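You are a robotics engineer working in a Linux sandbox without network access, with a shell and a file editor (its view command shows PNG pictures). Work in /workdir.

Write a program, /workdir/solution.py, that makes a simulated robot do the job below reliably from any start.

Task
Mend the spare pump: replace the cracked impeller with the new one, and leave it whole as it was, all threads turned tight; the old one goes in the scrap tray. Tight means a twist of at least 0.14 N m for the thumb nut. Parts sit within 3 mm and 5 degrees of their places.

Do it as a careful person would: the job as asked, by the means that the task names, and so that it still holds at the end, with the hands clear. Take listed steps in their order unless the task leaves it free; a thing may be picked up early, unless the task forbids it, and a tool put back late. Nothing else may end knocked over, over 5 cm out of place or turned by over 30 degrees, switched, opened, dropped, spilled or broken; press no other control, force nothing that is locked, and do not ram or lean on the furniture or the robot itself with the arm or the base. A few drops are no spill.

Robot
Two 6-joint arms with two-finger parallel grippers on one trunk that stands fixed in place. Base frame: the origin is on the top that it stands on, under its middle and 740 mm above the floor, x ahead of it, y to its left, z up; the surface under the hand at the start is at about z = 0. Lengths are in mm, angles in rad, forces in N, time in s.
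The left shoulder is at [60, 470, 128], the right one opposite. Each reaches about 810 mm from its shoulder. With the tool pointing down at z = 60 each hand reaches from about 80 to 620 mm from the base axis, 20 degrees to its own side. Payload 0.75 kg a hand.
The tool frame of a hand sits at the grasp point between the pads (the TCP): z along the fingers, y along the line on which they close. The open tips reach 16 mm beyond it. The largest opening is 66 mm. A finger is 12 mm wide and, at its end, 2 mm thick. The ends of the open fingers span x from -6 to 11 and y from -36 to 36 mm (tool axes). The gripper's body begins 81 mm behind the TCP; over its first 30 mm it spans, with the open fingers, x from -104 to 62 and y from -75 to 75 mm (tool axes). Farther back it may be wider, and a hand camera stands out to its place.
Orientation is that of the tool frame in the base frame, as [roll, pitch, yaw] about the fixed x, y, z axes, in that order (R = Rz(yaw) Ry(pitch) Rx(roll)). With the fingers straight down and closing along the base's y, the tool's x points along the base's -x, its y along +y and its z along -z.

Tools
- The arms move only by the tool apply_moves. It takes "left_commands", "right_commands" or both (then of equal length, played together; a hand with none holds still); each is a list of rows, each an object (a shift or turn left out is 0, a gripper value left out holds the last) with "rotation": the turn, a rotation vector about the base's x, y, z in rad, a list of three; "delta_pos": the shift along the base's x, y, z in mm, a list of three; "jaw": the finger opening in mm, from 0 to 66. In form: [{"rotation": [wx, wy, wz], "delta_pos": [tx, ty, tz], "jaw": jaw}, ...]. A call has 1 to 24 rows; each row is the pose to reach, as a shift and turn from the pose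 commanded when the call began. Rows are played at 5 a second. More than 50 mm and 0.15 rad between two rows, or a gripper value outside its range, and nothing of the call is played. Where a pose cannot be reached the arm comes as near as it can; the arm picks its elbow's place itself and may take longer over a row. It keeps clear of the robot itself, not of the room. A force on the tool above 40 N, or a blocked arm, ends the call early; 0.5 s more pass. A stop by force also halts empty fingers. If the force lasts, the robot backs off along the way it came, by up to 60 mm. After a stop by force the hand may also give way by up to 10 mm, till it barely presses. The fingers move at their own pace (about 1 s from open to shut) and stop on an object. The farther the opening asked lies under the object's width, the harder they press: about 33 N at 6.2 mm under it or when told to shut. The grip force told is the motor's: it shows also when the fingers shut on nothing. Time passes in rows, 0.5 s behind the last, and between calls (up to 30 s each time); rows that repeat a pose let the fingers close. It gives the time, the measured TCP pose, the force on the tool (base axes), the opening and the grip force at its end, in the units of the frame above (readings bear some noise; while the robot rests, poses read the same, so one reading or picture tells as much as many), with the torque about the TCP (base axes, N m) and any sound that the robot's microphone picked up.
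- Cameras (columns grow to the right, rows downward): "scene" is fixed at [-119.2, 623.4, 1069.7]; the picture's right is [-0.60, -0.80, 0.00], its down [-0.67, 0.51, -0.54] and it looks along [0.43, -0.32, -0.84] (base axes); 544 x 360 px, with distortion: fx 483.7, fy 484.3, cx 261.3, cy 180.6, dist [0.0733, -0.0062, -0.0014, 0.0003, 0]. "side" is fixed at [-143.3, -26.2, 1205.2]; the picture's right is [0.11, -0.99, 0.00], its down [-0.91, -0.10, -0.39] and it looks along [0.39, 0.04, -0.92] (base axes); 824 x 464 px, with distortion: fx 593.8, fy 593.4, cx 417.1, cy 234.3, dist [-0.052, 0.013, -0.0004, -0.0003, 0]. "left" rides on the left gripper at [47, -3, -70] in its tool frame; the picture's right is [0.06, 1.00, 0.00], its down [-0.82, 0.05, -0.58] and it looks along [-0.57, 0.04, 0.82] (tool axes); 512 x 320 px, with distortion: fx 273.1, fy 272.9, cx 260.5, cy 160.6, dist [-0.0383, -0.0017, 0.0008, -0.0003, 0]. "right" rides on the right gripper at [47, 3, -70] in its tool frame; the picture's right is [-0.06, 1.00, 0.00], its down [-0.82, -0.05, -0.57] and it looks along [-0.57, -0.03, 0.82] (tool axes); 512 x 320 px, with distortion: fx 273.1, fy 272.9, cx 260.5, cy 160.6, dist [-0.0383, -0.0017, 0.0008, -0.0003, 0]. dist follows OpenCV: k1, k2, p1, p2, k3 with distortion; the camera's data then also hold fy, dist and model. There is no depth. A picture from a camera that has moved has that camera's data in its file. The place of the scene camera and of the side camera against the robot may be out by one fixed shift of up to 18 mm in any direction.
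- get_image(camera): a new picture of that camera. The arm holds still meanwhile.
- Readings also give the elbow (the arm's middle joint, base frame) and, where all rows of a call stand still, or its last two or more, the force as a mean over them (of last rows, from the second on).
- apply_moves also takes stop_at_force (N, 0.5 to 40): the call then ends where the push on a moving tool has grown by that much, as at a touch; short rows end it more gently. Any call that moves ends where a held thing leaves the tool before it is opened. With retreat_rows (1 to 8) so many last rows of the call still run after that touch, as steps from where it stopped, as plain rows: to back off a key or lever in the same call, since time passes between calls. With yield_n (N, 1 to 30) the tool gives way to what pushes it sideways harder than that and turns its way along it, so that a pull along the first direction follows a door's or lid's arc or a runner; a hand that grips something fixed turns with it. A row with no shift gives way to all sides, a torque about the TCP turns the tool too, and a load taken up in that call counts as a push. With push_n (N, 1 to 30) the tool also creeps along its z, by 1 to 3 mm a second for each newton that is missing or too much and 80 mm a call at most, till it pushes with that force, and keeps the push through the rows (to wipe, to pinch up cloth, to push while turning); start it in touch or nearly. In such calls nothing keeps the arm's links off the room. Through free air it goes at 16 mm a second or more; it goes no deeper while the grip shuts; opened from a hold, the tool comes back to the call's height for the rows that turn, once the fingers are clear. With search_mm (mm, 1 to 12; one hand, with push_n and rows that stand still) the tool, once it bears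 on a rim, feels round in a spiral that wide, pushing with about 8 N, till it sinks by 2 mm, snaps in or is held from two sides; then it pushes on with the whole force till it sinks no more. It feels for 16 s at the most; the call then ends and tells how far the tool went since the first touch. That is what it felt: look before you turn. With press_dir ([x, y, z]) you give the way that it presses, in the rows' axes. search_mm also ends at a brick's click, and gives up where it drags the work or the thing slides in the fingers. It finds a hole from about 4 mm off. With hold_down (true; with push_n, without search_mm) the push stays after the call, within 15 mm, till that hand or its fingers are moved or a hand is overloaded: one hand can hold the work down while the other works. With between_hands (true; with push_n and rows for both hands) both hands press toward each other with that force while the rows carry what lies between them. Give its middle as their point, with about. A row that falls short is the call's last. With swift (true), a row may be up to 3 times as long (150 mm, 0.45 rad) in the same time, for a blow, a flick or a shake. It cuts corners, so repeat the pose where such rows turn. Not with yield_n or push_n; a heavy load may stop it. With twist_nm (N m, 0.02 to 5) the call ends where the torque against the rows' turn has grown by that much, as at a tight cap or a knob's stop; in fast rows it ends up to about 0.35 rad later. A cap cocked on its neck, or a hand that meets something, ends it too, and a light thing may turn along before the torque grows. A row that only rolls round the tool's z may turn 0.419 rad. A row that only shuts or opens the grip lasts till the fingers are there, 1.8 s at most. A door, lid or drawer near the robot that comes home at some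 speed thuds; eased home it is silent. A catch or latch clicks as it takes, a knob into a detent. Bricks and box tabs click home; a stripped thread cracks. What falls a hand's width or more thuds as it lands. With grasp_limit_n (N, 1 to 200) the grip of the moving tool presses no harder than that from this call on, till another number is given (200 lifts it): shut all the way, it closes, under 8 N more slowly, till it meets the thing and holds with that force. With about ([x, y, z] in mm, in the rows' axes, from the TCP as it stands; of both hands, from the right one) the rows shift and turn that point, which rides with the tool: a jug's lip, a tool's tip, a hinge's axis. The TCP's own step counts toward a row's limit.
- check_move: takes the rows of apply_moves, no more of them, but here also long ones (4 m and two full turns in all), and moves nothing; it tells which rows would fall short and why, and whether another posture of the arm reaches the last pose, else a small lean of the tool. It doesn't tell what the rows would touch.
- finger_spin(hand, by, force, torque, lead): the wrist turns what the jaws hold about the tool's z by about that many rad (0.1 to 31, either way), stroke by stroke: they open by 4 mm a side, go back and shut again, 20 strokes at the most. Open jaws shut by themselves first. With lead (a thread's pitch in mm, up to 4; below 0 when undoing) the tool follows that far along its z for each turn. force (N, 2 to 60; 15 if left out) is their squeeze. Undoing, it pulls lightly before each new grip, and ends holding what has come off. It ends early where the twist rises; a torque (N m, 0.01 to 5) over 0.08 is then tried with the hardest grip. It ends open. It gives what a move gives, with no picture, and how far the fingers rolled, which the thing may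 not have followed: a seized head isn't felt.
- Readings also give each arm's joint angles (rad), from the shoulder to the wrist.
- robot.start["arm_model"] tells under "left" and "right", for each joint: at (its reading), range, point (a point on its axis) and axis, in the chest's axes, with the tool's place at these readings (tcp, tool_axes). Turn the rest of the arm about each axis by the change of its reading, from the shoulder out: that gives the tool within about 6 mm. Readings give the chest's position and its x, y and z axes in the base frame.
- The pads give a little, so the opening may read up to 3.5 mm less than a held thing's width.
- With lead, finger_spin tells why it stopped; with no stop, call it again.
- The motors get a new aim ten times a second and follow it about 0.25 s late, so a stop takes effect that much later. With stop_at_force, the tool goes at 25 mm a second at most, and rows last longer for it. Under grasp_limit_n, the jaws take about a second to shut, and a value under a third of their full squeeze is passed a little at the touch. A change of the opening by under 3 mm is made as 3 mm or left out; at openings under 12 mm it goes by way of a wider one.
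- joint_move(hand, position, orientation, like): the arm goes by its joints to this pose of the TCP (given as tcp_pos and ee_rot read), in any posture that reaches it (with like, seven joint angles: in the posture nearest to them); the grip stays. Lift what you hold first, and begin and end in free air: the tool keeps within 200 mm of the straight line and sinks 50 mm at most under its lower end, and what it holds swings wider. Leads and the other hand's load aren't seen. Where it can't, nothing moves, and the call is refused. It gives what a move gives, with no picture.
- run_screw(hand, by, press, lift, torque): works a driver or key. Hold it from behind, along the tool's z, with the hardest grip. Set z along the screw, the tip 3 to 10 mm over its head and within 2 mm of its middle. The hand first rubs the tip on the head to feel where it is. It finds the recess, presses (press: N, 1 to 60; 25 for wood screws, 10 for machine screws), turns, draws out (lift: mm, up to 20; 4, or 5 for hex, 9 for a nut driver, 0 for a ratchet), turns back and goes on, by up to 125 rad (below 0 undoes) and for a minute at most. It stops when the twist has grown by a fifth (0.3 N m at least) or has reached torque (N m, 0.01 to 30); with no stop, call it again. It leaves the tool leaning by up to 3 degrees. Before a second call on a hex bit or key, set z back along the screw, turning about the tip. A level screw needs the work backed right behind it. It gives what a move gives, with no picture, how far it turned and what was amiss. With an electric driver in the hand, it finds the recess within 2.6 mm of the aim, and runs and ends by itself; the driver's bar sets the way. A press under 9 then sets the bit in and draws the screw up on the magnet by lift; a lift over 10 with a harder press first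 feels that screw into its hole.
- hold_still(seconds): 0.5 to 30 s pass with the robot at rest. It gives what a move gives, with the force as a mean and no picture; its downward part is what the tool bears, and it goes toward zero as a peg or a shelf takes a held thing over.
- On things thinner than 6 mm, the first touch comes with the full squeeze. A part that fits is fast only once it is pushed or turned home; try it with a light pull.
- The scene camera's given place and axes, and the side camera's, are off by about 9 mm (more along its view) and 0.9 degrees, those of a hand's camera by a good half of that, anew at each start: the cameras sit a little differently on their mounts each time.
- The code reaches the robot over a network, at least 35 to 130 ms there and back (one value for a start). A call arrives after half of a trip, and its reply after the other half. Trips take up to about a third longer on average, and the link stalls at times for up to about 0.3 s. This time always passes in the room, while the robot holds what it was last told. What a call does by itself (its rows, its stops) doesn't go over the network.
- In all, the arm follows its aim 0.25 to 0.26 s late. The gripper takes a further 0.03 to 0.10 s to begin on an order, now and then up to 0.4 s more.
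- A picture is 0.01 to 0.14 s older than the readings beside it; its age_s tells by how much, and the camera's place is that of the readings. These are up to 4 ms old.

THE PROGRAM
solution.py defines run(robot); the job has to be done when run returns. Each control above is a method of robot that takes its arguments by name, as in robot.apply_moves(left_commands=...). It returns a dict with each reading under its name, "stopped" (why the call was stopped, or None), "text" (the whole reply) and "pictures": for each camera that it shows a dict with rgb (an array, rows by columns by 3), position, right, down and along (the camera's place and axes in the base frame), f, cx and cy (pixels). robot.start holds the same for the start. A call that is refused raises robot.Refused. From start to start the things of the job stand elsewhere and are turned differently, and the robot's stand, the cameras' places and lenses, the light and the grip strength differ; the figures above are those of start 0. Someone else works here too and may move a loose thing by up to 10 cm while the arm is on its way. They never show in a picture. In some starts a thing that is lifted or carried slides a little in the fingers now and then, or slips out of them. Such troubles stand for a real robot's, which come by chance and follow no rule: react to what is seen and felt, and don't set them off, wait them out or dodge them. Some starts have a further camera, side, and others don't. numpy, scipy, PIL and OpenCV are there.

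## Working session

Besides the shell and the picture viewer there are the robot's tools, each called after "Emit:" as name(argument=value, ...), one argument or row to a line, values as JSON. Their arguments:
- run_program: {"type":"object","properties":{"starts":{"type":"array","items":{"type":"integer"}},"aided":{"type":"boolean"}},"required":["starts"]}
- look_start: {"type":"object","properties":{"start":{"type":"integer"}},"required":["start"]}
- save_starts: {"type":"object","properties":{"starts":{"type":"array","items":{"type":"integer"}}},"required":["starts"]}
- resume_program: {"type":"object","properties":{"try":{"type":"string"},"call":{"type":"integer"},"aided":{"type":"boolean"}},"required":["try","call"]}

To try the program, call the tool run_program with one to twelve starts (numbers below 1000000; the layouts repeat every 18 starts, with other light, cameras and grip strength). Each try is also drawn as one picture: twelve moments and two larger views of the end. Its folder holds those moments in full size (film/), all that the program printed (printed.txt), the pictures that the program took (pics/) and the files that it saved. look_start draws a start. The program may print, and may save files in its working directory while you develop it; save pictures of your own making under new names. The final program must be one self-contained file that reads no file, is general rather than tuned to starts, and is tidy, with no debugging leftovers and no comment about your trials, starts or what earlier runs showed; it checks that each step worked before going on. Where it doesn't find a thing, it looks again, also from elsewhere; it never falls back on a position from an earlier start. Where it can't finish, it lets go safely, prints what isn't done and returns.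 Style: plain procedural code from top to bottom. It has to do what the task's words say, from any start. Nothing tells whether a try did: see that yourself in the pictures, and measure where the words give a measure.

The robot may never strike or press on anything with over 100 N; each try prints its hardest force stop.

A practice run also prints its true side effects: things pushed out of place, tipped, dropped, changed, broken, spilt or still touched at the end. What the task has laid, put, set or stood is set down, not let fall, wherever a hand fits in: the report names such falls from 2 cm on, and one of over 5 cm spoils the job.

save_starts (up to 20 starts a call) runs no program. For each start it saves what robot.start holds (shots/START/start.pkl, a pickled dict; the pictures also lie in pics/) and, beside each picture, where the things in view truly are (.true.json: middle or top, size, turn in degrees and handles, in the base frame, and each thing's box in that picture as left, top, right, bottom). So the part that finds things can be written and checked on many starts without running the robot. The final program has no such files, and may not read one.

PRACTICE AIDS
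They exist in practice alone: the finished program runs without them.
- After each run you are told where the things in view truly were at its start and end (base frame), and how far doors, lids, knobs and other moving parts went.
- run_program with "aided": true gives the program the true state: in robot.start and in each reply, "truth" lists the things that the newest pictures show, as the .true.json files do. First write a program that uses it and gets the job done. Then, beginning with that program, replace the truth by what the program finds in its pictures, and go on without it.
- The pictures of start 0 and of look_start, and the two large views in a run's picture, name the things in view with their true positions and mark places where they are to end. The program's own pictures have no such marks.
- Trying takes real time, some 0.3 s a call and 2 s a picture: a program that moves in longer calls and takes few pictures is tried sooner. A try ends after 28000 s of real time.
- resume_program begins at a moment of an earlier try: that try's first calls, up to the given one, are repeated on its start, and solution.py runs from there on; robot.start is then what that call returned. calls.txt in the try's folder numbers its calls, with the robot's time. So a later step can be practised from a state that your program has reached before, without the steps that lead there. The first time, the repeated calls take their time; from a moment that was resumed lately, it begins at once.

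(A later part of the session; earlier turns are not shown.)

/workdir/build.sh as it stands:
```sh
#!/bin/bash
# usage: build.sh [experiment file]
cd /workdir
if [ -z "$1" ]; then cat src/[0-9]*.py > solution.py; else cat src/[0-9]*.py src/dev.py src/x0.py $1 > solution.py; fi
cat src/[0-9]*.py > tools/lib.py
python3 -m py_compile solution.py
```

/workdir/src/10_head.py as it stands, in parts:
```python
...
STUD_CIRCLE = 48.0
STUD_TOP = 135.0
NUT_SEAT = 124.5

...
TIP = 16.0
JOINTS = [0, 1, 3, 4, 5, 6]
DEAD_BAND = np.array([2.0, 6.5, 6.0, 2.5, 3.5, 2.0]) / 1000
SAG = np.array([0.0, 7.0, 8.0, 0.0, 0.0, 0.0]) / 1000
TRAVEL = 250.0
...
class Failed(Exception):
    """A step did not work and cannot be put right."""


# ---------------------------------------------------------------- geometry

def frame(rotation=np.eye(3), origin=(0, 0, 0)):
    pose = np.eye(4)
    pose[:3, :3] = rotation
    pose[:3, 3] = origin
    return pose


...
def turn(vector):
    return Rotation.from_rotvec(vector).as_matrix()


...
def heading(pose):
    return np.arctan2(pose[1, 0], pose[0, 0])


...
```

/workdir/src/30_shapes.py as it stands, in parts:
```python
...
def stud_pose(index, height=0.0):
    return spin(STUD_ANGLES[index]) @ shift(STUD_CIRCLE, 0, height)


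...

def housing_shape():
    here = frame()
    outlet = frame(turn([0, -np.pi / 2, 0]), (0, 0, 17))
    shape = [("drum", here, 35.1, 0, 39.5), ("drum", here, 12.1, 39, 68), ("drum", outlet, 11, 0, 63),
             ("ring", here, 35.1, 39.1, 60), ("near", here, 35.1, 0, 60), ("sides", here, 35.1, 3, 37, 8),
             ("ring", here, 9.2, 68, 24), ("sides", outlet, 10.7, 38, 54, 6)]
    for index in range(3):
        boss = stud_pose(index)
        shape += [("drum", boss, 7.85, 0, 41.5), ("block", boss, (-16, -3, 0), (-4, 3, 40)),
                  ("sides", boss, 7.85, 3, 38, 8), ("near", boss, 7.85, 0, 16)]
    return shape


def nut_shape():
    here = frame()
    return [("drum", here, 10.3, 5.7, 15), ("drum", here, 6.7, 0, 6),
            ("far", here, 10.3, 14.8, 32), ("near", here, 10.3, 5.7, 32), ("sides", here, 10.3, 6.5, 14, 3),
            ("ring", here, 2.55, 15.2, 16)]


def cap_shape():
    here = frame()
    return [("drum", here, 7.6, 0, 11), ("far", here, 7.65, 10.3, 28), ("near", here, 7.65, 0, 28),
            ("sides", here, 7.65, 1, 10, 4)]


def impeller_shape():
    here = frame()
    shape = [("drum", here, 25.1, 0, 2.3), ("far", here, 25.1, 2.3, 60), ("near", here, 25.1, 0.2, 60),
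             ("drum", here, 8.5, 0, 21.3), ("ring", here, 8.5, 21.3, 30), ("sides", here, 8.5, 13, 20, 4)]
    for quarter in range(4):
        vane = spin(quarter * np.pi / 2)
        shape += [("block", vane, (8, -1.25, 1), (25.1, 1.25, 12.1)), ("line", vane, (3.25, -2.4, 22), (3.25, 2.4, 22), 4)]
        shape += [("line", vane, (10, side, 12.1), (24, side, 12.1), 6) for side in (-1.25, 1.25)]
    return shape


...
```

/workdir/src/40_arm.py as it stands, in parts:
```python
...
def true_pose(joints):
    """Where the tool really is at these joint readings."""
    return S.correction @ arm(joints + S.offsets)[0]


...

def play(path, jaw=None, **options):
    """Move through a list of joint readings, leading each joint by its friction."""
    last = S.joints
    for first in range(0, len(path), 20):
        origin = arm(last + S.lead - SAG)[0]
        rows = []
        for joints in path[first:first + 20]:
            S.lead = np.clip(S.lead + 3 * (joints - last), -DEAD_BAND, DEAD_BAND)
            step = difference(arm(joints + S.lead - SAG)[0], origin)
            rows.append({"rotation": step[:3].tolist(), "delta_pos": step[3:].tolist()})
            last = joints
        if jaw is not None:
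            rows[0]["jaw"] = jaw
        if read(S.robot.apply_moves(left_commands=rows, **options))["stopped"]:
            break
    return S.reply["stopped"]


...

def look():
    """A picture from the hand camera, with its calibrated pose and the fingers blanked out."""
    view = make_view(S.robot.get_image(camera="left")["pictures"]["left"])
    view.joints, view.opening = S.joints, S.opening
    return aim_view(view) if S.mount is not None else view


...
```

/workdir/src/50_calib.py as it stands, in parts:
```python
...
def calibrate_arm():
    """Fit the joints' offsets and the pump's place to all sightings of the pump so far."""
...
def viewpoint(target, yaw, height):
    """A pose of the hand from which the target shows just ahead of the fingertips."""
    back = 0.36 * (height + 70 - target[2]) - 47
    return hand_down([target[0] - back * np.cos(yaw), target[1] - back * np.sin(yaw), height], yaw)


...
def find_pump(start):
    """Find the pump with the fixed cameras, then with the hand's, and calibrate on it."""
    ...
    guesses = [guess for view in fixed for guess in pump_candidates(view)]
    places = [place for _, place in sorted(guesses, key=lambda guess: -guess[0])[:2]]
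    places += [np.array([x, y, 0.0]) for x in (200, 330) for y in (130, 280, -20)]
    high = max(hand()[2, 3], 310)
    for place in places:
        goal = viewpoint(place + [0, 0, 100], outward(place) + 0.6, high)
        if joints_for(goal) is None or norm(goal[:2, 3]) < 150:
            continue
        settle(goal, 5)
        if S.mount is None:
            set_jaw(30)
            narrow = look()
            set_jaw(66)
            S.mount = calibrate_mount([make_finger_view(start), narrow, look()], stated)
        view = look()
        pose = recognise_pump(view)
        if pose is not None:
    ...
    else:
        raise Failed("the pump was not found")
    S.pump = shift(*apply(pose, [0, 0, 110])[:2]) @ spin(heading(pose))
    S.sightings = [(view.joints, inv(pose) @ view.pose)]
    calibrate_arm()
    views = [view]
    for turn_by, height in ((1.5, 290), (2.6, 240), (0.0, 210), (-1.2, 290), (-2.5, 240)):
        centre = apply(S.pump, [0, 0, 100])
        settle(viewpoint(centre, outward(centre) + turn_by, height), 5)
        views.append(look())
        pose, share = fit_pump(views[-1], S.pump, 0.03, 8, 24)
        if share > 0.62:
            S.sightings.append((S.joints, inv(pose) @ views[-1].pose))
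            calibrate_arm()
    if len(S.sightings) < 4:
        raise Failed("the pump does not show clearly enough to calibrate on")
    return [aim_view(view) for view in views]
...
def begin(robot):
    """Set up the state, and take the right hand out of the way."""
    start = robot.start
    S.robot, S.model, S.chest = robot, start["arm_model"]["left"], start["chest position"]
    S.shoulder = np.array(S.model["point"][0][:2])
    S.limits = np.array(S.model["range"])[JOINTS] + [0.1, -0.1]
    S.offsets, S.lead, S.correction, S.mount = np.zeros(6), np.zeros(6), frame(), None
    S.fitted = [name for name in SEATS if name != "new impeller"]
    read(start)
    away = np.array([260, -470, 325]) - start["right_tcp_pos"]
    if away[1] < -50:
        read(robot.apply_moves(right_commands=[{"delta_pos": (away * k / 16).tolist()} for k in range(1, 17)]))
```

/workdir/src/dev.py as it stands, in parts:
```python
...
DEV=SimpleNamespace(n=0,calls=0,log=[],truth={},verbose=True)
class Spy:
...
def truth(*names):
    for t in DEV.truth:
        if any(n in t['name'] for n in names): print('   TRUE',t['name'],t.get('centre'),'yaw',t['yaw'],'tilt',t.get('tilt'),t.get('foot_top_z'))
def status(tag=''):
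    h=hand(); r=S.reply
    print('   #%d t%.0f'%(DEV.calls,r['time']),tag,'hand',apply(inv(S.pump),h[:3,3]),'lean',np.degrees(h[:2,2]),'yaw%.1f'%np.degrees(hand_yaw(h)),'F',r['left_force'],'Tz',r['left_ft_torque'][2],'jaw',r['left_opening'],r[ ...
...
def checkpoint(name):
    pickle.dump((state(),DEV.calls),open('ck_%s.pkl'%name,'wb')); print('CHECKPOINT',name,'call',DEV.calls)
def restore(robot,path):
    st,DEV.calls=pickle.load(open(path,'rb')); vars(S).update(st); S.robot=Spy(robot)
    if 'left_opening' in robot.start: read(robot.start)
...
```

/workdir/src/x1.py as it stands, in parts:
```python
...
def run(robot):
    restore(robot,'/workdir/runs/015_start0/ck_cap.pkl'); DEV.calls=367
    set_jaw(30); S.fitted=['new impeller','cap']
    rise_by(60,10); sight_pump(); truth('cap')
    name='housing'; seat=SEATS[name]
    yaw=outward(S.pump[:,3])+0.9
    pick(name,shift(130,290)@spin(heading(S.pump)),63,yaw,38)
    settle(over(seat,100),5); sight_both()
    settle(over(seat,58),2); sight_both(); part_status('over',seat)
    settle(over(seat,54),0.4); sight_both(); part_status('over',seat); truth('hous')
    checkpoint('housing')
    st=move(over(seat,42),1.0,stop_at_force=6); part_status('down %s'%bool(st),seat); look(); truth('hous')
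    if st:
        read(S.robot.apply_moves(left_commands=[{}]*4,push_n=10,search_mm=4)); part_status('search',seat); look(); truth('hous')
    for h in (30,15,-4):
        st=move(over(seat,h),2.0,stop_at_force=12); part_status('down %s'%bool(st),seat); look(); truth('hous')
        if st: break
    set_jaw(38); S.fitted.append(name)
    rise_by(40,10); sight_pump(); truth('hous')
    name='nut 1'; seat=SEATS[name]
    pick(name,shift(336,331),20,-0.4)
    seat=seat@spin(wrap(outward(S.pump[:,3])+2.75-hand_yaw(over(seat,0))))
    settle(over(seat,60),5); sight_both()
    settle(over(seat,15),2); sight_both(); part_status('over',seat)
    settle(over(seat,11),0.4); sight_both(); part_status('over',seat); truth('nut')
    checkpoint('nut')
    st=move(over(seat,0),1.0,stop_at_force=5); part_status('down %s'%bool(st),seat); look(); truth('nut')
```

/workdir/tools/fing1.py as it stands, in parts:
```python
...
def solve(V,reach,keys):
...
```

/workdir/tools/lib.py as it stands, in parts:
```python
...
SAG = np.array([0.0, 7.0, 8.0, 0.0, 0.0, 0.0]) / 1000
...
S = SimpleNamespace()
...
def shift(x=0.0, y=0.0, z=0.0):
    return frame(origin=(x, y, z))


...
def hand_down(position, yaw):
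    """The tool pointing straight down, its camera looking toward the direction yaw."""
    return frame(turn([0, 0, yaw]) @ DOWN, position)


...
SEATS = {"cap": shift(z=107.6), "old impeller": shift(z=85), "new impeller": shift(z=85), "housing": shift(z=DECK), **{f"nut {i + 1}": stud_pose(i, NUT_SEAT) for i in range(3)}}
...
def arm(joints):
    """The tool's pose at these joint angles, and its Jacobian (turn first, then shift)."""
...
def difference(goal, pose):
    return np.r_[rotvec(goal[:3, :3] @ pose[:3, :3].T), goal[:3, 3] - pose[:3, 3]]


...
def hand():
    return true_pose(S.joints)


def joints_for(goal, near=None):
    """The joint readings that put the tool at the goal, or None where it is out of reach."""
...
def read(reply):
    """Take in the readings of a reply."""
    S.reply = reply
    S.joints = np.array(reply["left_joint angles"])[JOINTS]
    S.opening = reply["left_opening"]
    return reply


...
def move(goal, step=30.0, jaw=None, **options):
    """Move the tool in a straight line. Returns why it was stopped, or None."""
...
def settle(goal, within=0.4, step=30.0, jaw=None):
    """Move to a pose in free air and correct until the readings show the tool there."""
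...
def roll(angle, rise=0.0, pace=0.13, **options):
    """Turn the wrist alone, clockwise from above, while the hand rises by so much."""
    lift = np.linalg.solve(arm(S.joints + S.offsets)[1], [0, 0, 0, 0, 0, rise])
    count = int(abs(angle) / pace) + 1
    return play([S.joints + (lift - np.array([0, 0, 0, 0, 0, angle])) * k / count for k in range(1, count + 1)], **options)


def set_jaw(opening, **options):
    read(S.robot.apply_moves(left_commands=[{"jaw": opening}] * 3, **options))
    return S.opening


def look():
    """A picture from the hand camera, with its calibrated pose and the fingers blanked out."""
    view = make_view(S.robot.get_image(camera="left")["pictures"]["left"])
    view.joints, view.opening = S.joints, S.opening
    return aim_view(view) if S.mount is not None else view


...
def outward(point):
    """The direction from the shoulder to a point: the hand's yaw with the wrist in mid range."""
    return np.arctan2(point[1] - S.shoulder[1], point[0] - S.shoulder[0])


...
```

View /workdir/view/out.png

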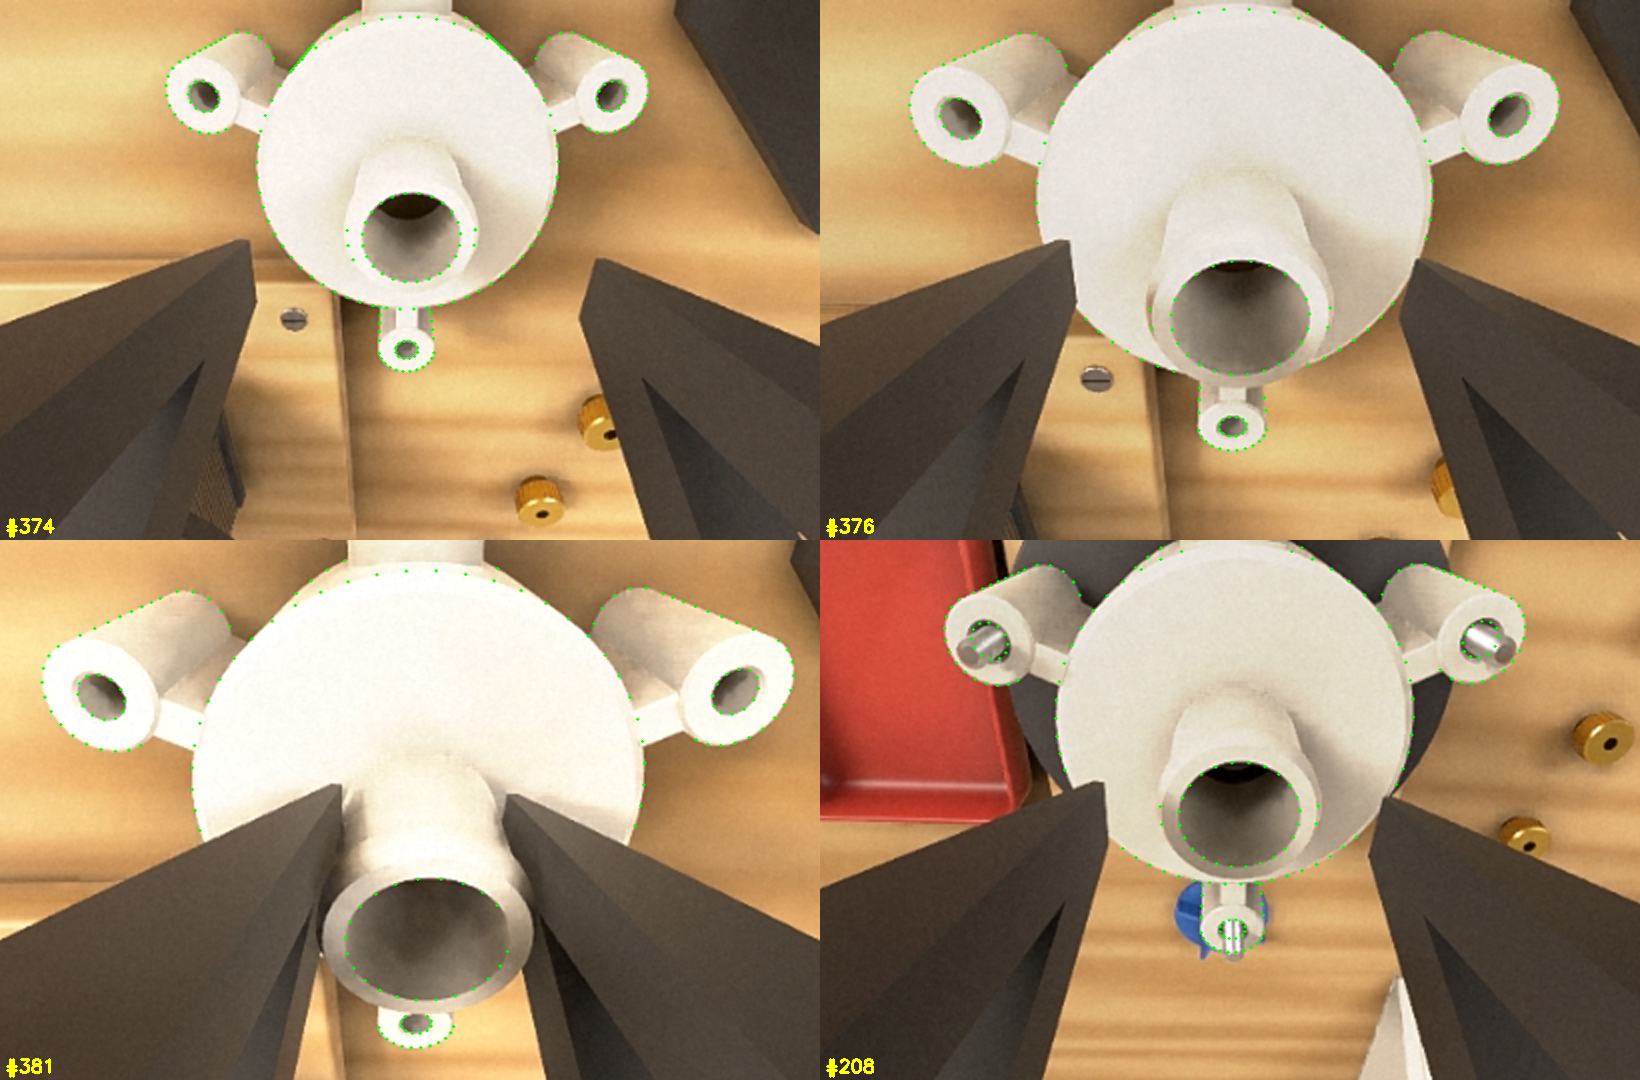

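```bash
cd /workdir; python3 - <<'EOF'
p='src/30_shapes.py'; s=open(p).read()
a=s.index('def housing_shape'); b=s.index('def impeller_shape')
s=s[:a]+'''def housing_shape():
    here = frame()
    outlet = frame(turn([0, -np.pi / 2, 0]), (0, 0, 17))
    shape = [("drum", here, 35.1, 0, 39.3), ("drum", here, 12.1, 39, 67.8), ("drum", outlet, 11, 0, 63),
             ("ring", here, 35.1, 38.8, 60), ("near", here, 35.1, 0, 60), ("sides", here, 35.1, 3, 37, 8),
             ("ring", here, 9.3, 67.8, 24), ("sides", outlet, 10.7, 38, 54, 6)]
    for index in range(3):
        boss = stud_pose(index)
        shape += [("drum", boss, 7.82, 0, 40.1), ("block", boss, (-16, -3, 0), (-4, 3, 38)),
                  ("sides", boss, 7.82, 3, 38, 8), ("near", boss, 7.82, 0, 16), ("far", boss, 7.82, 40.1, 20),
                  ("ring", boss, 3.16, 40.1, 10)]
    return shape


def nut_shape():
    here = frame()
    return [("drum", here, 10.3, 6.5, 15.8), ("drum", here, 6.7, 0, 7),
            ("far", here, 10.3, 15.6, 48), ("near", here, 10.3, 6.5, 48), ("sides", here, 10.3, 7.3, 14.8, 4),
            ("ring", here, 2.55, 16, 16)]


def cap_shape():
    here = frame()
    return [("drum", here, 7.6, 0, 11), ("far", here, 7.65, 10.3, 56), ("near", here, 7.65, 0, 56),
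            ("sides", here, 7.65, 1, 10, 6)]


'''+s[b:]
open(p,'w').write(s)
EOF
sed -i 's/NUT_SEAT = 124.5/NUT_SEAT = 123.7/; s/STUD_TOP = 135.0/STUD_TOP = 132.5/' src/10_head.py
sed -i 's/settle(over(seat,100),5); sight_both()/settle(over(seat,100),5); in_hand(); in_hand()/; s/settle(over(seat,58),2); sight_both()/settle(over(seat,58),2); in_hand()/; s/settle(over(seat,54),0.4); sight_both()/settle(over(seat,54),0.4); in_hand()/' src/x1.py; ./build.sh src/x1.py
```

```text
(no output)
```

Emit:
resume_program(
  try="016_start0",
  call=367,
  aided=true,
)

```text
start 0: the program ran to its end; ended at 644 s after 71 calls; force stops 0; side effects: wp nut0 is still touched; picture: runs/018_start0/film.png
truly, at the start (base frame, mm): new impeller middle [397.0, 198.0, 11.0], turned -115.0 degrees; pump housing middle [245.0, 200.0, 117.0], turned -90.0 degrees; thumb nut middle [298.0, 200.0, 132.0], turned -90.0 degrees; thumb nut middle [230.0, 244.0, 132.0], turned -90.0 degrees; thumb nut middle [230.0, 156.0, 132.0], turned -90.0 degrees; scrap top [259.0, 66.0, 4.0], turned 178.0 degrees; leaflet middle [554.0, 503.0, 133.0], turned -94.0 degrees; scrap tray middle [259.0, 66.0, 14.0], turned 178.0 degrees
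truly, at the end (base frame, mm): new impeller middle [250.0, 200.0, 96.0], turned -179.0 degrees; pump housing middle [245.0, 200.0, 117.0], turned -90.0 degrees; shaft cap middle [250.0, 200.0, 114.0], turned -104.0 degrees; thumb nut middle [298.0, 200.0, 137.0], turned -21.0 degrees; thumb nut middle [294.0, 359.0, 8.0], turned -154.0 degrees; thumb nut middle [245.0, 378.0, 8.0], turned 145.0 degrees; cracked impeller middle [265.0, 64.0, 15.0], turned -152.0 degrees; scrap top [259.0, 66.0, 4.0], turned 178.0 degrees; scrap tray middle [259.0, 66.0, 14.0], turned 178.0 degrees; leaflet middle [554.0, 503.0, 133.0], turned -94.0 degrees
commanded pose is now the measured one
   #404 t607 search part [ 0.21 -0.46 38.84] rot [-0.7   0.41 -0.72] F [1.6, -2.2, 4.6] T [0.22, 0.02, -0.01] jaw 22.7
   TRUE pump housing [246.0, 200.0, 156.0] yaw -90.0 tilt 0 [122.0, 190.0]
   #406 t608 down False part [ 0.69  0.46 33.1 ] rot [-0.74 -0.31  0.11] F [0.0, 1.2, 0.7] T [0.12, 0.08, 0.01] jaw 22.7
   TRUE pump housing [246.0, 201.0, 150.0] yaw -89.0 tilt 2 [114.0, 186.0]
   #408 t611 down False part [ 0.54 -0.07 15.38] rot [ 0.19 -0.34 -0.06] F [1.6, -0.7, 2.0] T [0.14, 0.06, -0.03] jaw 22.7
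   TRUE pump housing [246.0, 200.0, 133.0] yaw -89.0 tilt 1 [98.0, 168.0]
   #410 t614 down True part [-0.74  0.06 -0.32] rot [-0.    0.33 -0.5 ] F [-2.1, 3.2, -2.1] T [-0.12, -0.15, -0.07] jaw 22.7
   TRUE pump housing [245.0, 200.0, 117.0] yaw -90.0 tilt 0 [83.0, 152.0]
   #414 pump fit 0.82 [ 0.02 -0.04  0.18] [-0.22  0.25  0.33]
   TRUE pump housing [245.0, 200.0, 117.0] yaw -90.0 tilt 0 [83.0, 151.0]
   #418 sight nut 1 0.92 [341.82 328.     3.12] [  0.12   0.07 -11.07]
   #420 sight nut 1 0.83 [342.42 327.27   1.66] [  0.19   0.23 -18.01]
   #423 t627 grip hand [ 94.21 141.48  19.29] lean [-0.5   0.09] yaw-23.2 F [-1.3, 0.6, 1.8] Tz -0.01 jaw 19.1 33.0
   #424 in hand 0.75 [-2.1   0.02 19.22] axis [-1.69 -0.01]
   #426 in hand 0.82 [-2.55  0.   19.78] axis [-1.82  0.08]
   #430 pump fit 0.87 [-0.1  -0.42 -0.15] [ 0.52 -0.53 -0.21]
   #430 in hand 0.88 [-2.49  0.26 19.65] axis [-1.8  -0.23]
   #433 pump fit 0.87 [-0.01 -0.15 -0.01] [-0.07 -0.34 -0.03]
   #433 in hand 0.86 [-2.78  0.28 19.88] axis [-1.65 -0.77]
   #433 t640 over part [-0.47  0.38 13.58] rot [ 0.52  0.01 -0.03] F [-1.6, 0.4, 0.9] T [0.16, 0.06, -0.01] jaw 19.1
   #436 pump fit 0.86 [ 0.    0.   -0.07] [-0.13  0.08  0.07]
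   #436 in hand 0.84 [-2.87  0.35 19.96] axis [-1.48 -1.09]
   #436 t642 over part [ 0.36 -0.22 10.27] rot [ 0.32 -0.31  0.13] F [1.9, -1.7, 1.0] T [0.05, 0.07, 0.02] jaw 19.1
   TRUE thumb nut [298.0, 200.0, 143.0] yaw -21.0 tilt 2 [135.0, 152.0]
   TRUE thumb nut [294.0, 359.0, 8.0] yaw -154.0 tilt 0 [0.0, 16.0]
   TRUE thumb nut [245.0, 378.0, 8.0] yaw 145.0 tilt 0 [0.0, 16.0]
CHECKPOINT nut call 436
   #437 t644 down True part [ 0.01 -0.41  3.77] rot [ 0.08 -0.28  0.03] F [1.4, -1.4, -0.6] T [-0.12, 0.18, -0.03] jaw 19.1
   TRUE thumb nut [298.0, 200.0, 137.0] yaw -21.0 tilt 0 [129.0, 145.0]
   TRUE thumb nut [294.0, 359.0, 8.0] yaw -154.0 tilt 0 [0.0, 16.0]
   TRUE thumb nut [245.0, 378.0, 8.0] yaw 145.0 tilt 0 [0.0, 16.0]
```

```bash
cd /workdir; cat runs/018_start0/printed.txt | cut -c1-170 | head -24
```

```text
   #370 pump fit 0.85 [-0.35 -0.07 -0.03] [0.45 0.18 0.22]
   TRUE shaft cap [250.0, 200.0, 114.0] yaw -104.0 tilt 0 [108.0, 120.0]
   #374 sight housing 0.94 [131.17 290.18   0.11] [ 0.01  0.06 -1.75]
   #376 sight housing 0.93 [131.28 290.42  -0.19] [ 0.12  0.04 -1.68]
   #384 t584 grip hand [-114.12   98.     61.04] lean [-0.01 -0.11] yaw-5.8 F [0.8, -1.3, 0.9] Tz 0.0 jaw 22.7 33.6
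   #385 in hand 0.94 [-0.23  0.26 61.31] axis [ 0.13 -0.29]
   #387 in hand 0.92 [-0.2   0.26 61.29] axis [ 0.11 -0.28]
   #390 in hand 0.90 [-0.19  0.2  61.3 ] axis [ 0.1  -0.18]
   #391 in hand 0.90 [-0.18  0.2  61.31] axis [ 0.09 -0.19]
   #393 in hand 0.91 [-0.18  0.17 61.3 ] axis [ 0.09 -0.12]
   #393 t590 over part [-0.31 -0.78 59.53] rot [-0.29  0.25 -0.18] F [-0.6, -2.0, 1.8] T [0.16, 0.04, 0.0] jaw 22.7
   #401 in hand 0.90 [-0.19  0.16 61.3 ] axis [ 0.11 -0.12]
   #401 t596 over part [ 0.47  1.11 51.58] rot [ 0.47 -0.14 -0.05] F [-1.5, 2.4, -0.9] T [0.08, 0.0, 0.02] jaw 22.7
   TRUE pump housing [246.0, 200.0, 168.0] yaw -90.0 tilt 0 [134.0, 203.0]
CHECKPOINT housing call 401
   #402 t598 down True part [ 0.22 -2.17 50.31] rot [-0.16 -0.03  0.24] F [-0.9, 0.0, 0.0] T [-0.04, -0.09, 0.02] jaw 22.7
   TRUE pump housing [246.0, 197.0, 167.0] yaw -90.0 tilt 0 [133.0, 201.0]
   #404 apply_moves | the left tool went since the first touch: [0.3, 3.0, -11.7] / stopped in row 4 (left hand): it sank and bears again, or is held from two sides; the 
   #404 t607 search part [ 0.21 -0.46 38.84] rot [-0.7   0.41 -0.72] F [1.6, -2.2, 4.6] T [0.22, 0.02, -0.01] jaw 22.7
   TRUE pump housing [246.0, 200.0, 156.0] yaw -90.0 tilt 0 [122.0, 190.0]
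   #406 t608 down False part [ 0.69  0.46 33.1 ] rot [-0.74 -0.31  0.11] F [0.0, 1.2, 0.7] T [0.12, 0.08, 0.01] jaw 22.7
   TRUE pump housing [246.0, 201.0, 150.0] yaw -89.0 tilt 2 [114.0, 186.0]
   #408 t611 down False part [ 0.54 -0.07 15.38] rot [ 0.19 -0.34 -0.06] F [1.6, -0.7, 2.0] T [0.14, 0.06, -0.03] jaw 22.7
   TRUE pump housing [246.0, 200.0, 133.0] yaw -89.0 tilt 1 [98.0, 168.0]
```

```bash
cd /workdir; cat > src/x1.py <<'EOF'
@guarded
def run(robot):
    restore(robot,'/workdir/runs/018_start0/ck_nut.pkl'); DEV.calls=438
    S.lead[:]=0
    name='nut 1'; axis=(S.pump@SEATS[name])[:3,3]
    set_jaw(28); look(); truth('nut')
    yaw=outward(axis)+2.8
    z=26.5
    for stroke in range(5):
        settle(hand_down(axis+[0,0,z],yaw),0.7,8); status('at')
        set_jaw(0)
        roll(5.6,-2.0,0.4); status('turned'); look(); 
        for t in DEV.truth:
            if 'nut' in t['name'] and t['centre'][2]>100: print('      ',t['centre'],t['yaw'],t['foot_top_z'])
        set_jaw(28); roll(-5.6,0,0.4); z-=0.9
    settle(hand_down(axis+[0,0,z],yaw),0.7,8); set_jaw(0); 
    checkpoint('tight')
    out=[]
    for k in range(27):
        roll(0.2,-0.03,0.1); out.append((S.reply['left_ft_torque'][2],S.joints[5]))
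    print(np.array(out).T); look()
    for t in DEV.truth:
            if 'nut' in t['name'] and t['centre'][2]>100: print('      ',t['centre'],t['yaw'],t['foot_top_z'])
EOF
./build.sh src/x1.py
```

```text
(no output)
```

Emit:
resume_program(
  try="018_start0",
  call=438,
  aided=true,
)

```text
start 0: the program ran to its end; ended at 747 s after 79 calls; force stops 0; side effects: wp nut0 is still touched; picture: runs/019_start0/film.png
truly, at the start (base frame, mm): new impeller middle [397.0, 198.0, 11.0], turned -115.0 degrees; pump housing middle [245.0, 200.0, 117.0], turned -90.0 degrees; thumb nut middle [298.0, 200.0, 132.0], turned -90.0 degrees; thumb nut middle [230.0, 244.0, 132.0], turned -90.0 degrees; thumb nut middle [230.0, 156.0, 132.0], turned -90.0 degrees; scrap top [259.0, 66.0, 4.0], turned 178.0 degrees; leaflet middle [554.0, 503.0, 133.0], turned -94.0 degrees; scrap tray middle [259.0, 66.0, 14.0], turned 178.0 degrees
truly, at the end (base frame, mm): new impeller middle [250.0, 200.0, 96.0], turned -179.0 degrees; pump housing middle [245.0, 199.0, 117.0], turned -90.0 degrees; shaft cap middle [250.0, 200.0, 114.0], turned -104.0 degrees; thumb nut middle [298.0, 200.0, 133.0], turned -126.0 degrees; thumb nut middle [294.0, 359.0, 8.0], turned -154.0 degrees; thumb nut middle [245.0, 378.0, 8.0], turned 145.0 degrees; cracked impeller middle [265.0, 64.0, 15.0], turned -152.0 degrees; scrap top [259.0, 66.0, 4.0], turned 178.0 degrees; scrap tray middle [259.0, 66.0, 14.0], turned 178.0 degrees; leaflet middle [554.0, 503.0, 133.0], turned -94.0 degrees
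   TRUE thumb nut [298.0, 200.0, 137.0] yaw -21.0 tilt 0 [129.0, 145.0]
   TRUE thumb nut [294.0, 359.0, 8.0] yaw -154.0 tilt 0 [0.0, 16.0]
   TRUE thumb nut [245.0, 378.0, 8.0] yaw 145.0 tilt 0 [0.0, 16.0]
   #442 t648 at hand [ 48.03   0.6  149.79] lean [-0.2  -0.18] yaw109.9 F [3.4, -4.9, 0.0] Tz -0.01 jaw 28.2 0.0
   #444 t653 turned hand [ 47.77   1.73 149.94] lean [0.   0.13] yaw149.5 F [1.3, -3.4, 5.2] Tz 0.03 jaw 19.4 32.9
       [298.0, 200.0, 136.0] 18.0 [128.0, 144.0]
   #448 t658 at hand [ 48.24   0.48 149.43] lean [0.14 0.1 ] yaw110.0 F [-2.7, 3.5, -0.5] Tz 0.02 jaw 28.4 0.1
   #450 t663 turned hand [ 48.67   0.79 147.98] lean [0.28 0.5 ] yaw149.4 F [0.2, -0.9, 8.7] Tz 0.05 jaw 19.8 33.0
       [298.0, 200.0, 135.0] 56.0 [127.0, 143.0]
   #455 t670 at hand [ 47.48   0.4  148.56] lean [-0.2 -0.1] yaw109.7 F [0.6, -0.7, -2.5] Tz 0.0 jaw 27.7 0.1
   #457 t674 turned hand [ 48.08   0.99 147.42] lean [0.38 0.72] yaw149.3 F [1.0, -0.3, 1.7] Tz 0.0 jaw 19.8 33.6
       [298.0, 200.0, 135.0] 97.0 [127.0, 143.0]
   #466 t684 at hand [ 48.63   0.22 145.8 ] lean [ 0.15 -0.18] yaw109.4 F [2.3, -1.4, 0.7] Tz -0.01 jaw 27.7 0.0
   #468 t689 turned hand [ 49.32   0.81 145.08] lean [0.44 0.19] yaw149.0 F [1.4, -0.5, 9.1] Tz 0.05 jaw 19.4 32.9
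       [298.0, 200.0, 134.0] 136.0 [126.0, 142.0]
   #478 t700 at hand [ 47.78   0.44 144.65] lean [0.3  0.07] yaw110.0 F [0.8, -1.4, 2.4] Tz 0.03 jaw 28.4 0.0
   #480 t704 turned hand [ 47.93   1.04 143.36] lean [0.38 0.36] yaw149.5 F [-1.0, 1.1, 9.3] Tz 0.09 jaw 19.8 33.3
       [298.0, 200.0, 133.0] 176.0 [125.0, 141.0]
CHECKPOINT tight call 489
[[ 0.02  0.04 -0.02  0.    0.06  0.04  0.03  0.06  0.05  0.08  0.04  0.02  0.    0.03  0.02  0.02  0.03  0.03  0.04  0.07  0.08  0.06 -0.01  0.04  0.05  0.04  0.01]
 [ 2.66  2.46  2.25  2.05  1.86  1.66  1.45  1.25  1.05  0.85  0.64  0.44  0.24  0.04 -0.16 -0.36 -0.55 -0.76 -0.96 -1.15 -1.36 -1.56 -1.77 -1.97 -2.16 -2.37 -2.57]]
       [298.0, 200.0, 133.0] -126.0 [125.0, 141.0]
```

```bash
cd /workdir; cat > src/x1.py <<'EOF'
def tnut():
    look()
    for t in DEV.truth:
        if 'nut' in t['name'] and t['centre'][2]>100: print('      ',t['centre'],t['yaw'],t['foot_top_z'])
@guarded
def run(robot):
    restore(robot,'/workdir/runs/019_start0/ck_tight.pkl')
    name='nut 1'; axis=(S.pump@SEATS[name])[:3,3]
    roll(5.6,-1.0,0.4); tnut()
    set_jaw(28); roll(-5.6,0,0.4)
    settle(hand_down(axis+[0,0,21],outward(axis)+2.8),0.7,8); set_jaw(0); 
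    checkpoint('tight')
    out=[]; q0=S.joints[5]
    for k in range(55):
        st=read(S.robot.apply_moves(left_commands=[{'rotation':(turn(np.zeros(3))@arm(S.joints-SAG)[0][:3,2]*0.05*j).tolist()} for j in(1,2)]))
        out.append((S.reply['left_ft_torque'][2],S.joints[5]-q0+0.1*(k+1)))
        if k%9==8: tnut()
    print(np.array(out).T); tnut()
EOF
./build.sh src/x1.py
```

```text
(no output)
```

Emit:
resume_program(
  try="019_start0",
  call=489,
  aided=true,
)

```text
start 0: the program ran to its end; ended at 784 s after 71 calls; force stops 0; side effects: wp nut0 is still touched; picture: runs/020_start0/film.png
truly, at the start (base frame, mm): new impeller middle [397.0, 198.0, 11.0], turned -115.0 degrees; pump housing middle [245.0, 200.0, 117.0], turned -90.0 degrees; thumb nut middle [298.0, 200.0, 132.0], turned -90.0 degrees; thumb nut middle [230.0, 244.0, 132.0], turned -90.0 degrees; thumb nut middle [230.0, 156.0, 132.0], turned -90.0 degrees; scrap top [259.0, 66.0, 4.0], turned 178.0 degrees; leaflet middle [554.0, 503.0, 133.0], turned -94.0 degrees; scrap tray middle [259.0, 66.0, 14.0], turned 178.0 degrees
truly, at the end (base frame, mm): pump housing middle [245.0, 199.0, 117.0], turned -90.0 degrees; thumb nut middle [298.0, 200.0, 132.0], turned -87.0 degrees; thumb nut middle [294.0, 359.0, 8.0], turned -154.0 degrees; thumb nut middle [245.0, 378.0, 8.0], turned 145.0 degrees; cracked impeller middle [265.0, 64.0, 15.0], turned -152.0 degrees; scrap top [259.0, 66.0, 4.0], turned 178.0 degrees; scrap tray middle [259.0, 66.0, 14.0], turned 178.0 degrees; leaflet middle [554.0, 503.0, 133.0], turned -94.0 degrees
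       [298.0, 200.0, 133.0] -140.0 [125.0, 141.0]
CHECKPOINT tight call 498
       [298.0, 200.0, 133.0] 168.0 [125.0, 141.0]
       [298.0, 200.0, 132.0] 117.0 [124.0, 140.0]
       [298.0, 200.0, 132.0] 65.0 [124.0, 140.0]
       [298.0, 200.0, 132.0] 13.0 [124.0, 140.0]
       [298.0, 200.0, 132.0] -38.0 [124.0, 140.0]
       [298.0, 200.0, 132.0] -85.0 [124.0, 140.0]
[[ 0.03  0.06 -0.03  0.01  0.03 -0.03  0.03 -0.01 -0.02  0.04  0.02  0.03  0.02  0.    0.02 -0.02 -0.02 -0.01  0.04  0.   -0.01 -0.01 -0.03  0.   -0.01 -0.01  0.03  0.03  0.01  0.   -0.03 -0.06
   0.03  0.04  0.03  0.   -0.03  0.02  0.05  0.    0.06  0.01  0.05  0.05  0.02  0.04  0.    0.03  0.01  0.08  0.15  0.24  0.28  0.35  0.36]
 [ 0.01  0.01  0.    0.01  0.   -0.    0.01  0.   -0.01 -0.   -0.   -0.   -0.   -0.   -0.   -0.   -0.   -0.01 -0.01 -0.01 -0.   -0.01 -0.01 -0.01 -0.01 -0.02 -0.02 -0.02 -0.02 -0.02 -0.02 -0.02
  -0.02 -0.02 -0.02 -0.03 -0.03 -0.03 -0.03 -0.03 -0.03 -0.04 -0.03 -0.03 -0.03 -0.03 -0.03 -0.03 -0.03 -0.03 -0.02 -0.01 -0.01  0.   -0.  ]]
       [298.0, 200.0, 132.0] -87.0 [124.0, 140.0]
```

```bash
cd /workdir; cat > src/x1.py <<'EOF'
def rows_to(path,**o):
    origin=arm(S.joints-SAG)[0]; rows=[]
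    for j in path:
        st=difference(arm(j-SAG)[0],origin); rows.append({"rotation": st[:3].tolist(), "delta_pos": st[3:].tolist()})
    return read(S.robot.apply_moves(left_commands=rows,**o))['stopped']
def err(goal):
    e=difference(goal@shift(z=25),hand()@shift(z=25)); a=outward(goal[:,3]); R=turn([0,0,-a])
    return np.r_[R@e[3:],np.degrees(R@e[:3])]
@guarded
def run(robot):
    restore(robot,'/workdir/runs/006_start0/ck_cal.pkl')
    rng=np.random.default_rng(0)
    for mode in range(3):
        E=[]
        for t in range(10):
            p=np.array([rng.uniform(330,360),rng.uniform(100,300),rng.uniform(120,180)])
            goal=hand_down(p,outward(p)+rng.uniform(-1,2.5))
            move(shift(0,0,40)@goal); S.lead[:]=0
            q=joints_for(goal); up=joints_for(shift(z=[6,10,6][mode])@goal)-q+np.array([8,0,0,8,0,25])/1000*[1,1,1.6][mode]
            e=[]
            for k in range(6):
                aim=S.joints+(q-S.joints)*(1 if k<2 else 0.7)
                rows_to([aim+up*f for f in ([1,1,0.5,0],[1,1,0.6,0.3,0.1,0],[1,1,0.6,0.3,0.1,0,0])[mode]]); e.append(err(goal))
            d=joints_for(shift(z=-1)@goal)-q
            g2=shift(z=-4)@goal
            rows_to([S.joints+d*k for k in range(1,5)],stop_at_force=6); e.append(err(g2))
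            E.append(e)
        E=np.array(E); print('mode',mode); print(np.sqrt((E**2).mean(0))); print('drift',(E[:,6]-E[:,5]).mean(0),(E[:,6]-E[:,5]).std(0))
EOF
./build.sh src/x1.py
```

```text
(no output)
```

Emit:
resume_program(
  try="006_start0",
  call=17,
)

```text
start 0: the program ran to its end; ended at 483 s after 245 calls; force stops 0; side effects: none; picture: runs/021_start0/film.png
truly, at the start (base frame, mm): new impeller middle [397.0, 198.0, 11.0], turned -115.0 degrees; pump housing middle [245.0, 200.0, 117.0], turned -90.0 degrees; thumb nut middle [298.0, 200.0, 132.0], turned -90.0 degrees; thumb nut middle [230.0, 244.0, 132.0], turned -90.0 degrees; thumb nut middle [230.0, 156.0, 132.0], turned -90.0 degrees; scrap top [259.0, 66.0, 4.0], turned 178.0 degrees; leaflet middle [554.0, 503.0, 133.0], turned -94.0 degrees; scrap tray middle [259.0, 66.0, 14.0], turned 178.0 degrees
truly, at the end (base frame, mm): new impeller middle [397.0, 198.0, 11.0], turned -115.0 degrees; pump housing middle [245.0, 200.0, 117.0], turned -90.0 degrees; thumb nut middle [298.0, 200.0, 132.0], turned -90.0 degrees; thumb nut middle [230.0, 244.0, 132.0], turned -90.0 degrees; thumb nut middle [230.0, 156.0, 132.0], turned -90.0 degrees; cracked impeller middle [250.0, 200.0, 96.0], turned -90.0 degrees; scrap top [259.0, 66.0, 4.0], turned 178.0 degrees; scrap tray middle [259.0, 66.0, 14.0], turned 178.0 degrees; leaflet middle [554.0, 503.0, 133.0], turned -94.0 degrees
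mode 0
[[1.96 1.62 6.21 0.22 0.78 0.42]
 [0.48 1.   2.   0.18 0.31 0.23]
 [0.52 0.79 1.8  0.15 0.32 0.19]
 [0.68 0.55 1.71 0.14 0.18 0.16]
 [0.4  0.89 1.53 0.16 0.24 0.21]
 [0.31 0.55 1.19 0.1  0.15 0.12]
 [0.36 0.53 1.2  0.09 0.12 0.13]]
drift [ 0.04 -0.39 -0.63 -0.04  0.09  0.02] [0.45 0.42 0.93 0.06 0.1  0.08]
mode 1
[[2.21 1.53 6.02 0.2  0.61 0.39]
 [0.61 0.64 1.78 0.17 0.27 0.16]
 [0.36 0.75 1.84 0.17 0.21 0.16]
 [0.41 0.48 1.12 0.14 0.23 0.16]
 [0.43 0.91 1.48 0.17 0.18 0.15]
 [0.53 0.56 1.33 0.12 0.18 0.12]
 [0.6  0.58 0.71 0.12 0.12 0.16]]
drift [ 0.18 -0.02 -0.79 -0.01  0.14  0.04] [0.47 0.12 0.48 0.03 0.05 0.12]
mode 2
[[1.81 1.59 6.1  0.18 0.62 0.32]
 [0.51 0.74 2.29 0.17 0.34 0.14]
 [0.57 0.87 1.47 0.14 0.25 0.17]
 [0.8  0.66 1.16 0.11 0.22 0.23]
 [0.7  0.71 1.18 0.16 0.28 0.19]
 [0.63 0.57 1.17 0.18 0.2  0.13]
 [0.83 0.61 1.35 0.18 0.2  0.16]]
drift [-0.26 -0.15 -1.06 -0.    0.11 -0.01] [0.69 0.3  0.4  0.   0.12 0.06]
```

```bash
cd /workdir; python3 - <<'EOF'
p='src/40_arm.py'; s=open(p).read()
a=s.index('def play('); b=s.index('def look(')
s=s[:a]+'''def command(rows, **options):
    """Play rows on the left hand. Returns why they were stopped, or None."""
    stopped = read(S.robot.apply_moves(left_commands=rows, **options))["stopped"]
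    if S.held and S.opening < S.width - 4:
        raise Slipped(f"the {S.held} slipped out of the fingers")
    return stopped


def play(path, jaw=None, **options):
    """Move through a list of joint angles, taken relative to the present readings."""
    last = S.joints
    for first in range(0, len(path), 20):
        origin = arm(last - SAG)[0]
        steps = [difference(arm(joints - SAG)[0], origin) for joints in path[first:first + 20]]
        rows = [{"rotation": step[:3].tolist(), "delta_pos": step[3:].tolist()} for step in steps]
        if jaw is not None:
            rows[0]["jaw"] = jaw
        stopped = command(rows, **options)
        if stopped:
            return stopped
        last = path[first + len(rows) - 1]
    return None


def move(goal, step=30.0, jaw=None, **options):
    """Move the tool in a straight line. Returns why it was stopped, or None."""
    start, end = hand(), joints_for(goal)
    if end is None:
        raise Failed("a pose is out of the arm's reach")
    count = int(max(norm(goal[:3, 3] - start[:3, 3]) / step, np.abs(end - S.joints).max() / 0.08)) + 1
    path = []
    for part in np.arange(1, count + 1) / count:
        joints = S.joints + part * (end - S.joints)
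        pose = true_pose(joints)
        pose[:3, 3] = start[:3, 3] + part * (goal[:3, 3] - start[:3, 3])
        on_line = joints_for(pose, joints)
        path.append(joints if on_line is None else on_line)
    return play(path, jaw, **options)


def go(goal, step=30.0, jaw=None):
    """Move through free air to within a few millimetres of a pose."""
    for _ in range(3):
        if move(goal, step, jaw):
            raise Failed("the arm met something on its way")
        error = difference(goal, hand())
        if norm(error[3:]) < 8 and norm(error[:3]) < 0.04:
            return
    raise Failed("the arm does not get where it is sent")


def line_up(goal, depth=TIP, within=0.6):
    """Bring the point this deep along the fingers over its goal.

    Each try ends with the same short way down, so the joints' friction always pulls the same way.
    """
    target = joints_for(goal)
    if target is None:
        raise Failed("a pose is out of the arm's reach")
    away = joint_step(9) + SHAKE
    for attempt in range(9):
        aim = S.joints + (target - S.joints) * (1 if attempt < 2 else 0.7)
        if play([aim + away * part for part in (1, 1, 0.6, 0.3, 0.1, 0)]):
            raise Failed("the arm met something on its way")
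        error = difference(goal @ shift(z=depth), hand() @ shift(z=depth))
        if norm(error[3:5]) < within + 0.08 * attempt and abs(error[5]) < 2.5 and norm(error[:3]) < 0.012:
            break


def joint_step(rise):
    """The change of the joints that raises the tool by so much."""
    return np.linalg.solve(arm(S.joints + S.offsets)[1], [0, 0, 0, 0, 0, rise])


def climb(rise, step=10.0, **options):
    """Move straight up, or down if the rise is negative."""
    return move(shift(z=rise) @ hand(), step, **options)


def lower_to(height):
    """Creep down to a height of the tool. Returns whether it got there without a touch."""
    for _ in range(6):
        left = hand()[2, 3] - height
        if left < 0.7:
            return True
        if climb(-max(left - 1.5, 0.7 * left, 1.0), 4, stop_at_force=10):
            break
    return hand()[2, 3] - height < 2


def roll(angle, rise=0.0, pace=0.4, **options):
    """Turn the wrist alone, clockwise from above, while the hand rises by so much."""
    change = joint_step(rise) - [0, 0, 0, 0, 0, angle]
    count = int(abs(angle) / pace) + 1
    return play([S.joints + change * k / count for k in range(1, count + 1)], **options)


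def set_jaw(opening):
    command([{"jaw": opening}] * 3)
    return S.opening


'''+s[b:]
open(p,'w').write(s)
p='src/10_head.py'; s=open(p).read()
s=s.replace('DEAD_BAND = np.array([2.0, 6.5, 6.0, 2.5, 3.5, 2.0]) / 1000\n','SHAKE = np.array([8.0, 0.0, 0.0, 8.0, 0.0, 25.0]) / 1000\n')
s=s.replace('''cannot be put right."""
''','''cannot be put right."""


class Slipped(Failed):
    """The held part has left the fingers."""
''')
open(p,'w').write(s)
p='src/50_calib.py'; s=open(p).read()
s=s.replace('settle(goal, 5)','go(goal)').replace('settle(viewpoint(centre, outward(centre) + turn_by, height), 5)','go(viewpoint(centre, outward(centre) + turn_by, height))')
s=s.replace('S.offsets, S.lead, S.correction, S.mount = np.zeros(6), np.zeros(6), frame(), None','S.offsets, S.correction, S.mount, S.held = np.zeros(6), frame(), None, None')
open(p,'w').write(s)
EOF
echo "" > src/x0.py
cat > src/x1.py <<'EOF'
@guarded
def run(robot):
    robot=Spy(robot); DEV.verbose=False
    begin(robot)
    S.views=find_pump(robot.start)
    r=calibrate_arm()
    print('pump',S.pump[:2,3],np.degrees(heading(S.pump)),'off',np.degrees(S.offsets),'n',len(S.sightings),'res',np.sqrt((r**2).mean(0))*([0.23]*3+[0.8]*3))
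    checkpoint('cal')
EOF
./build.sh src/x1.py
```

```text
(no output)
```

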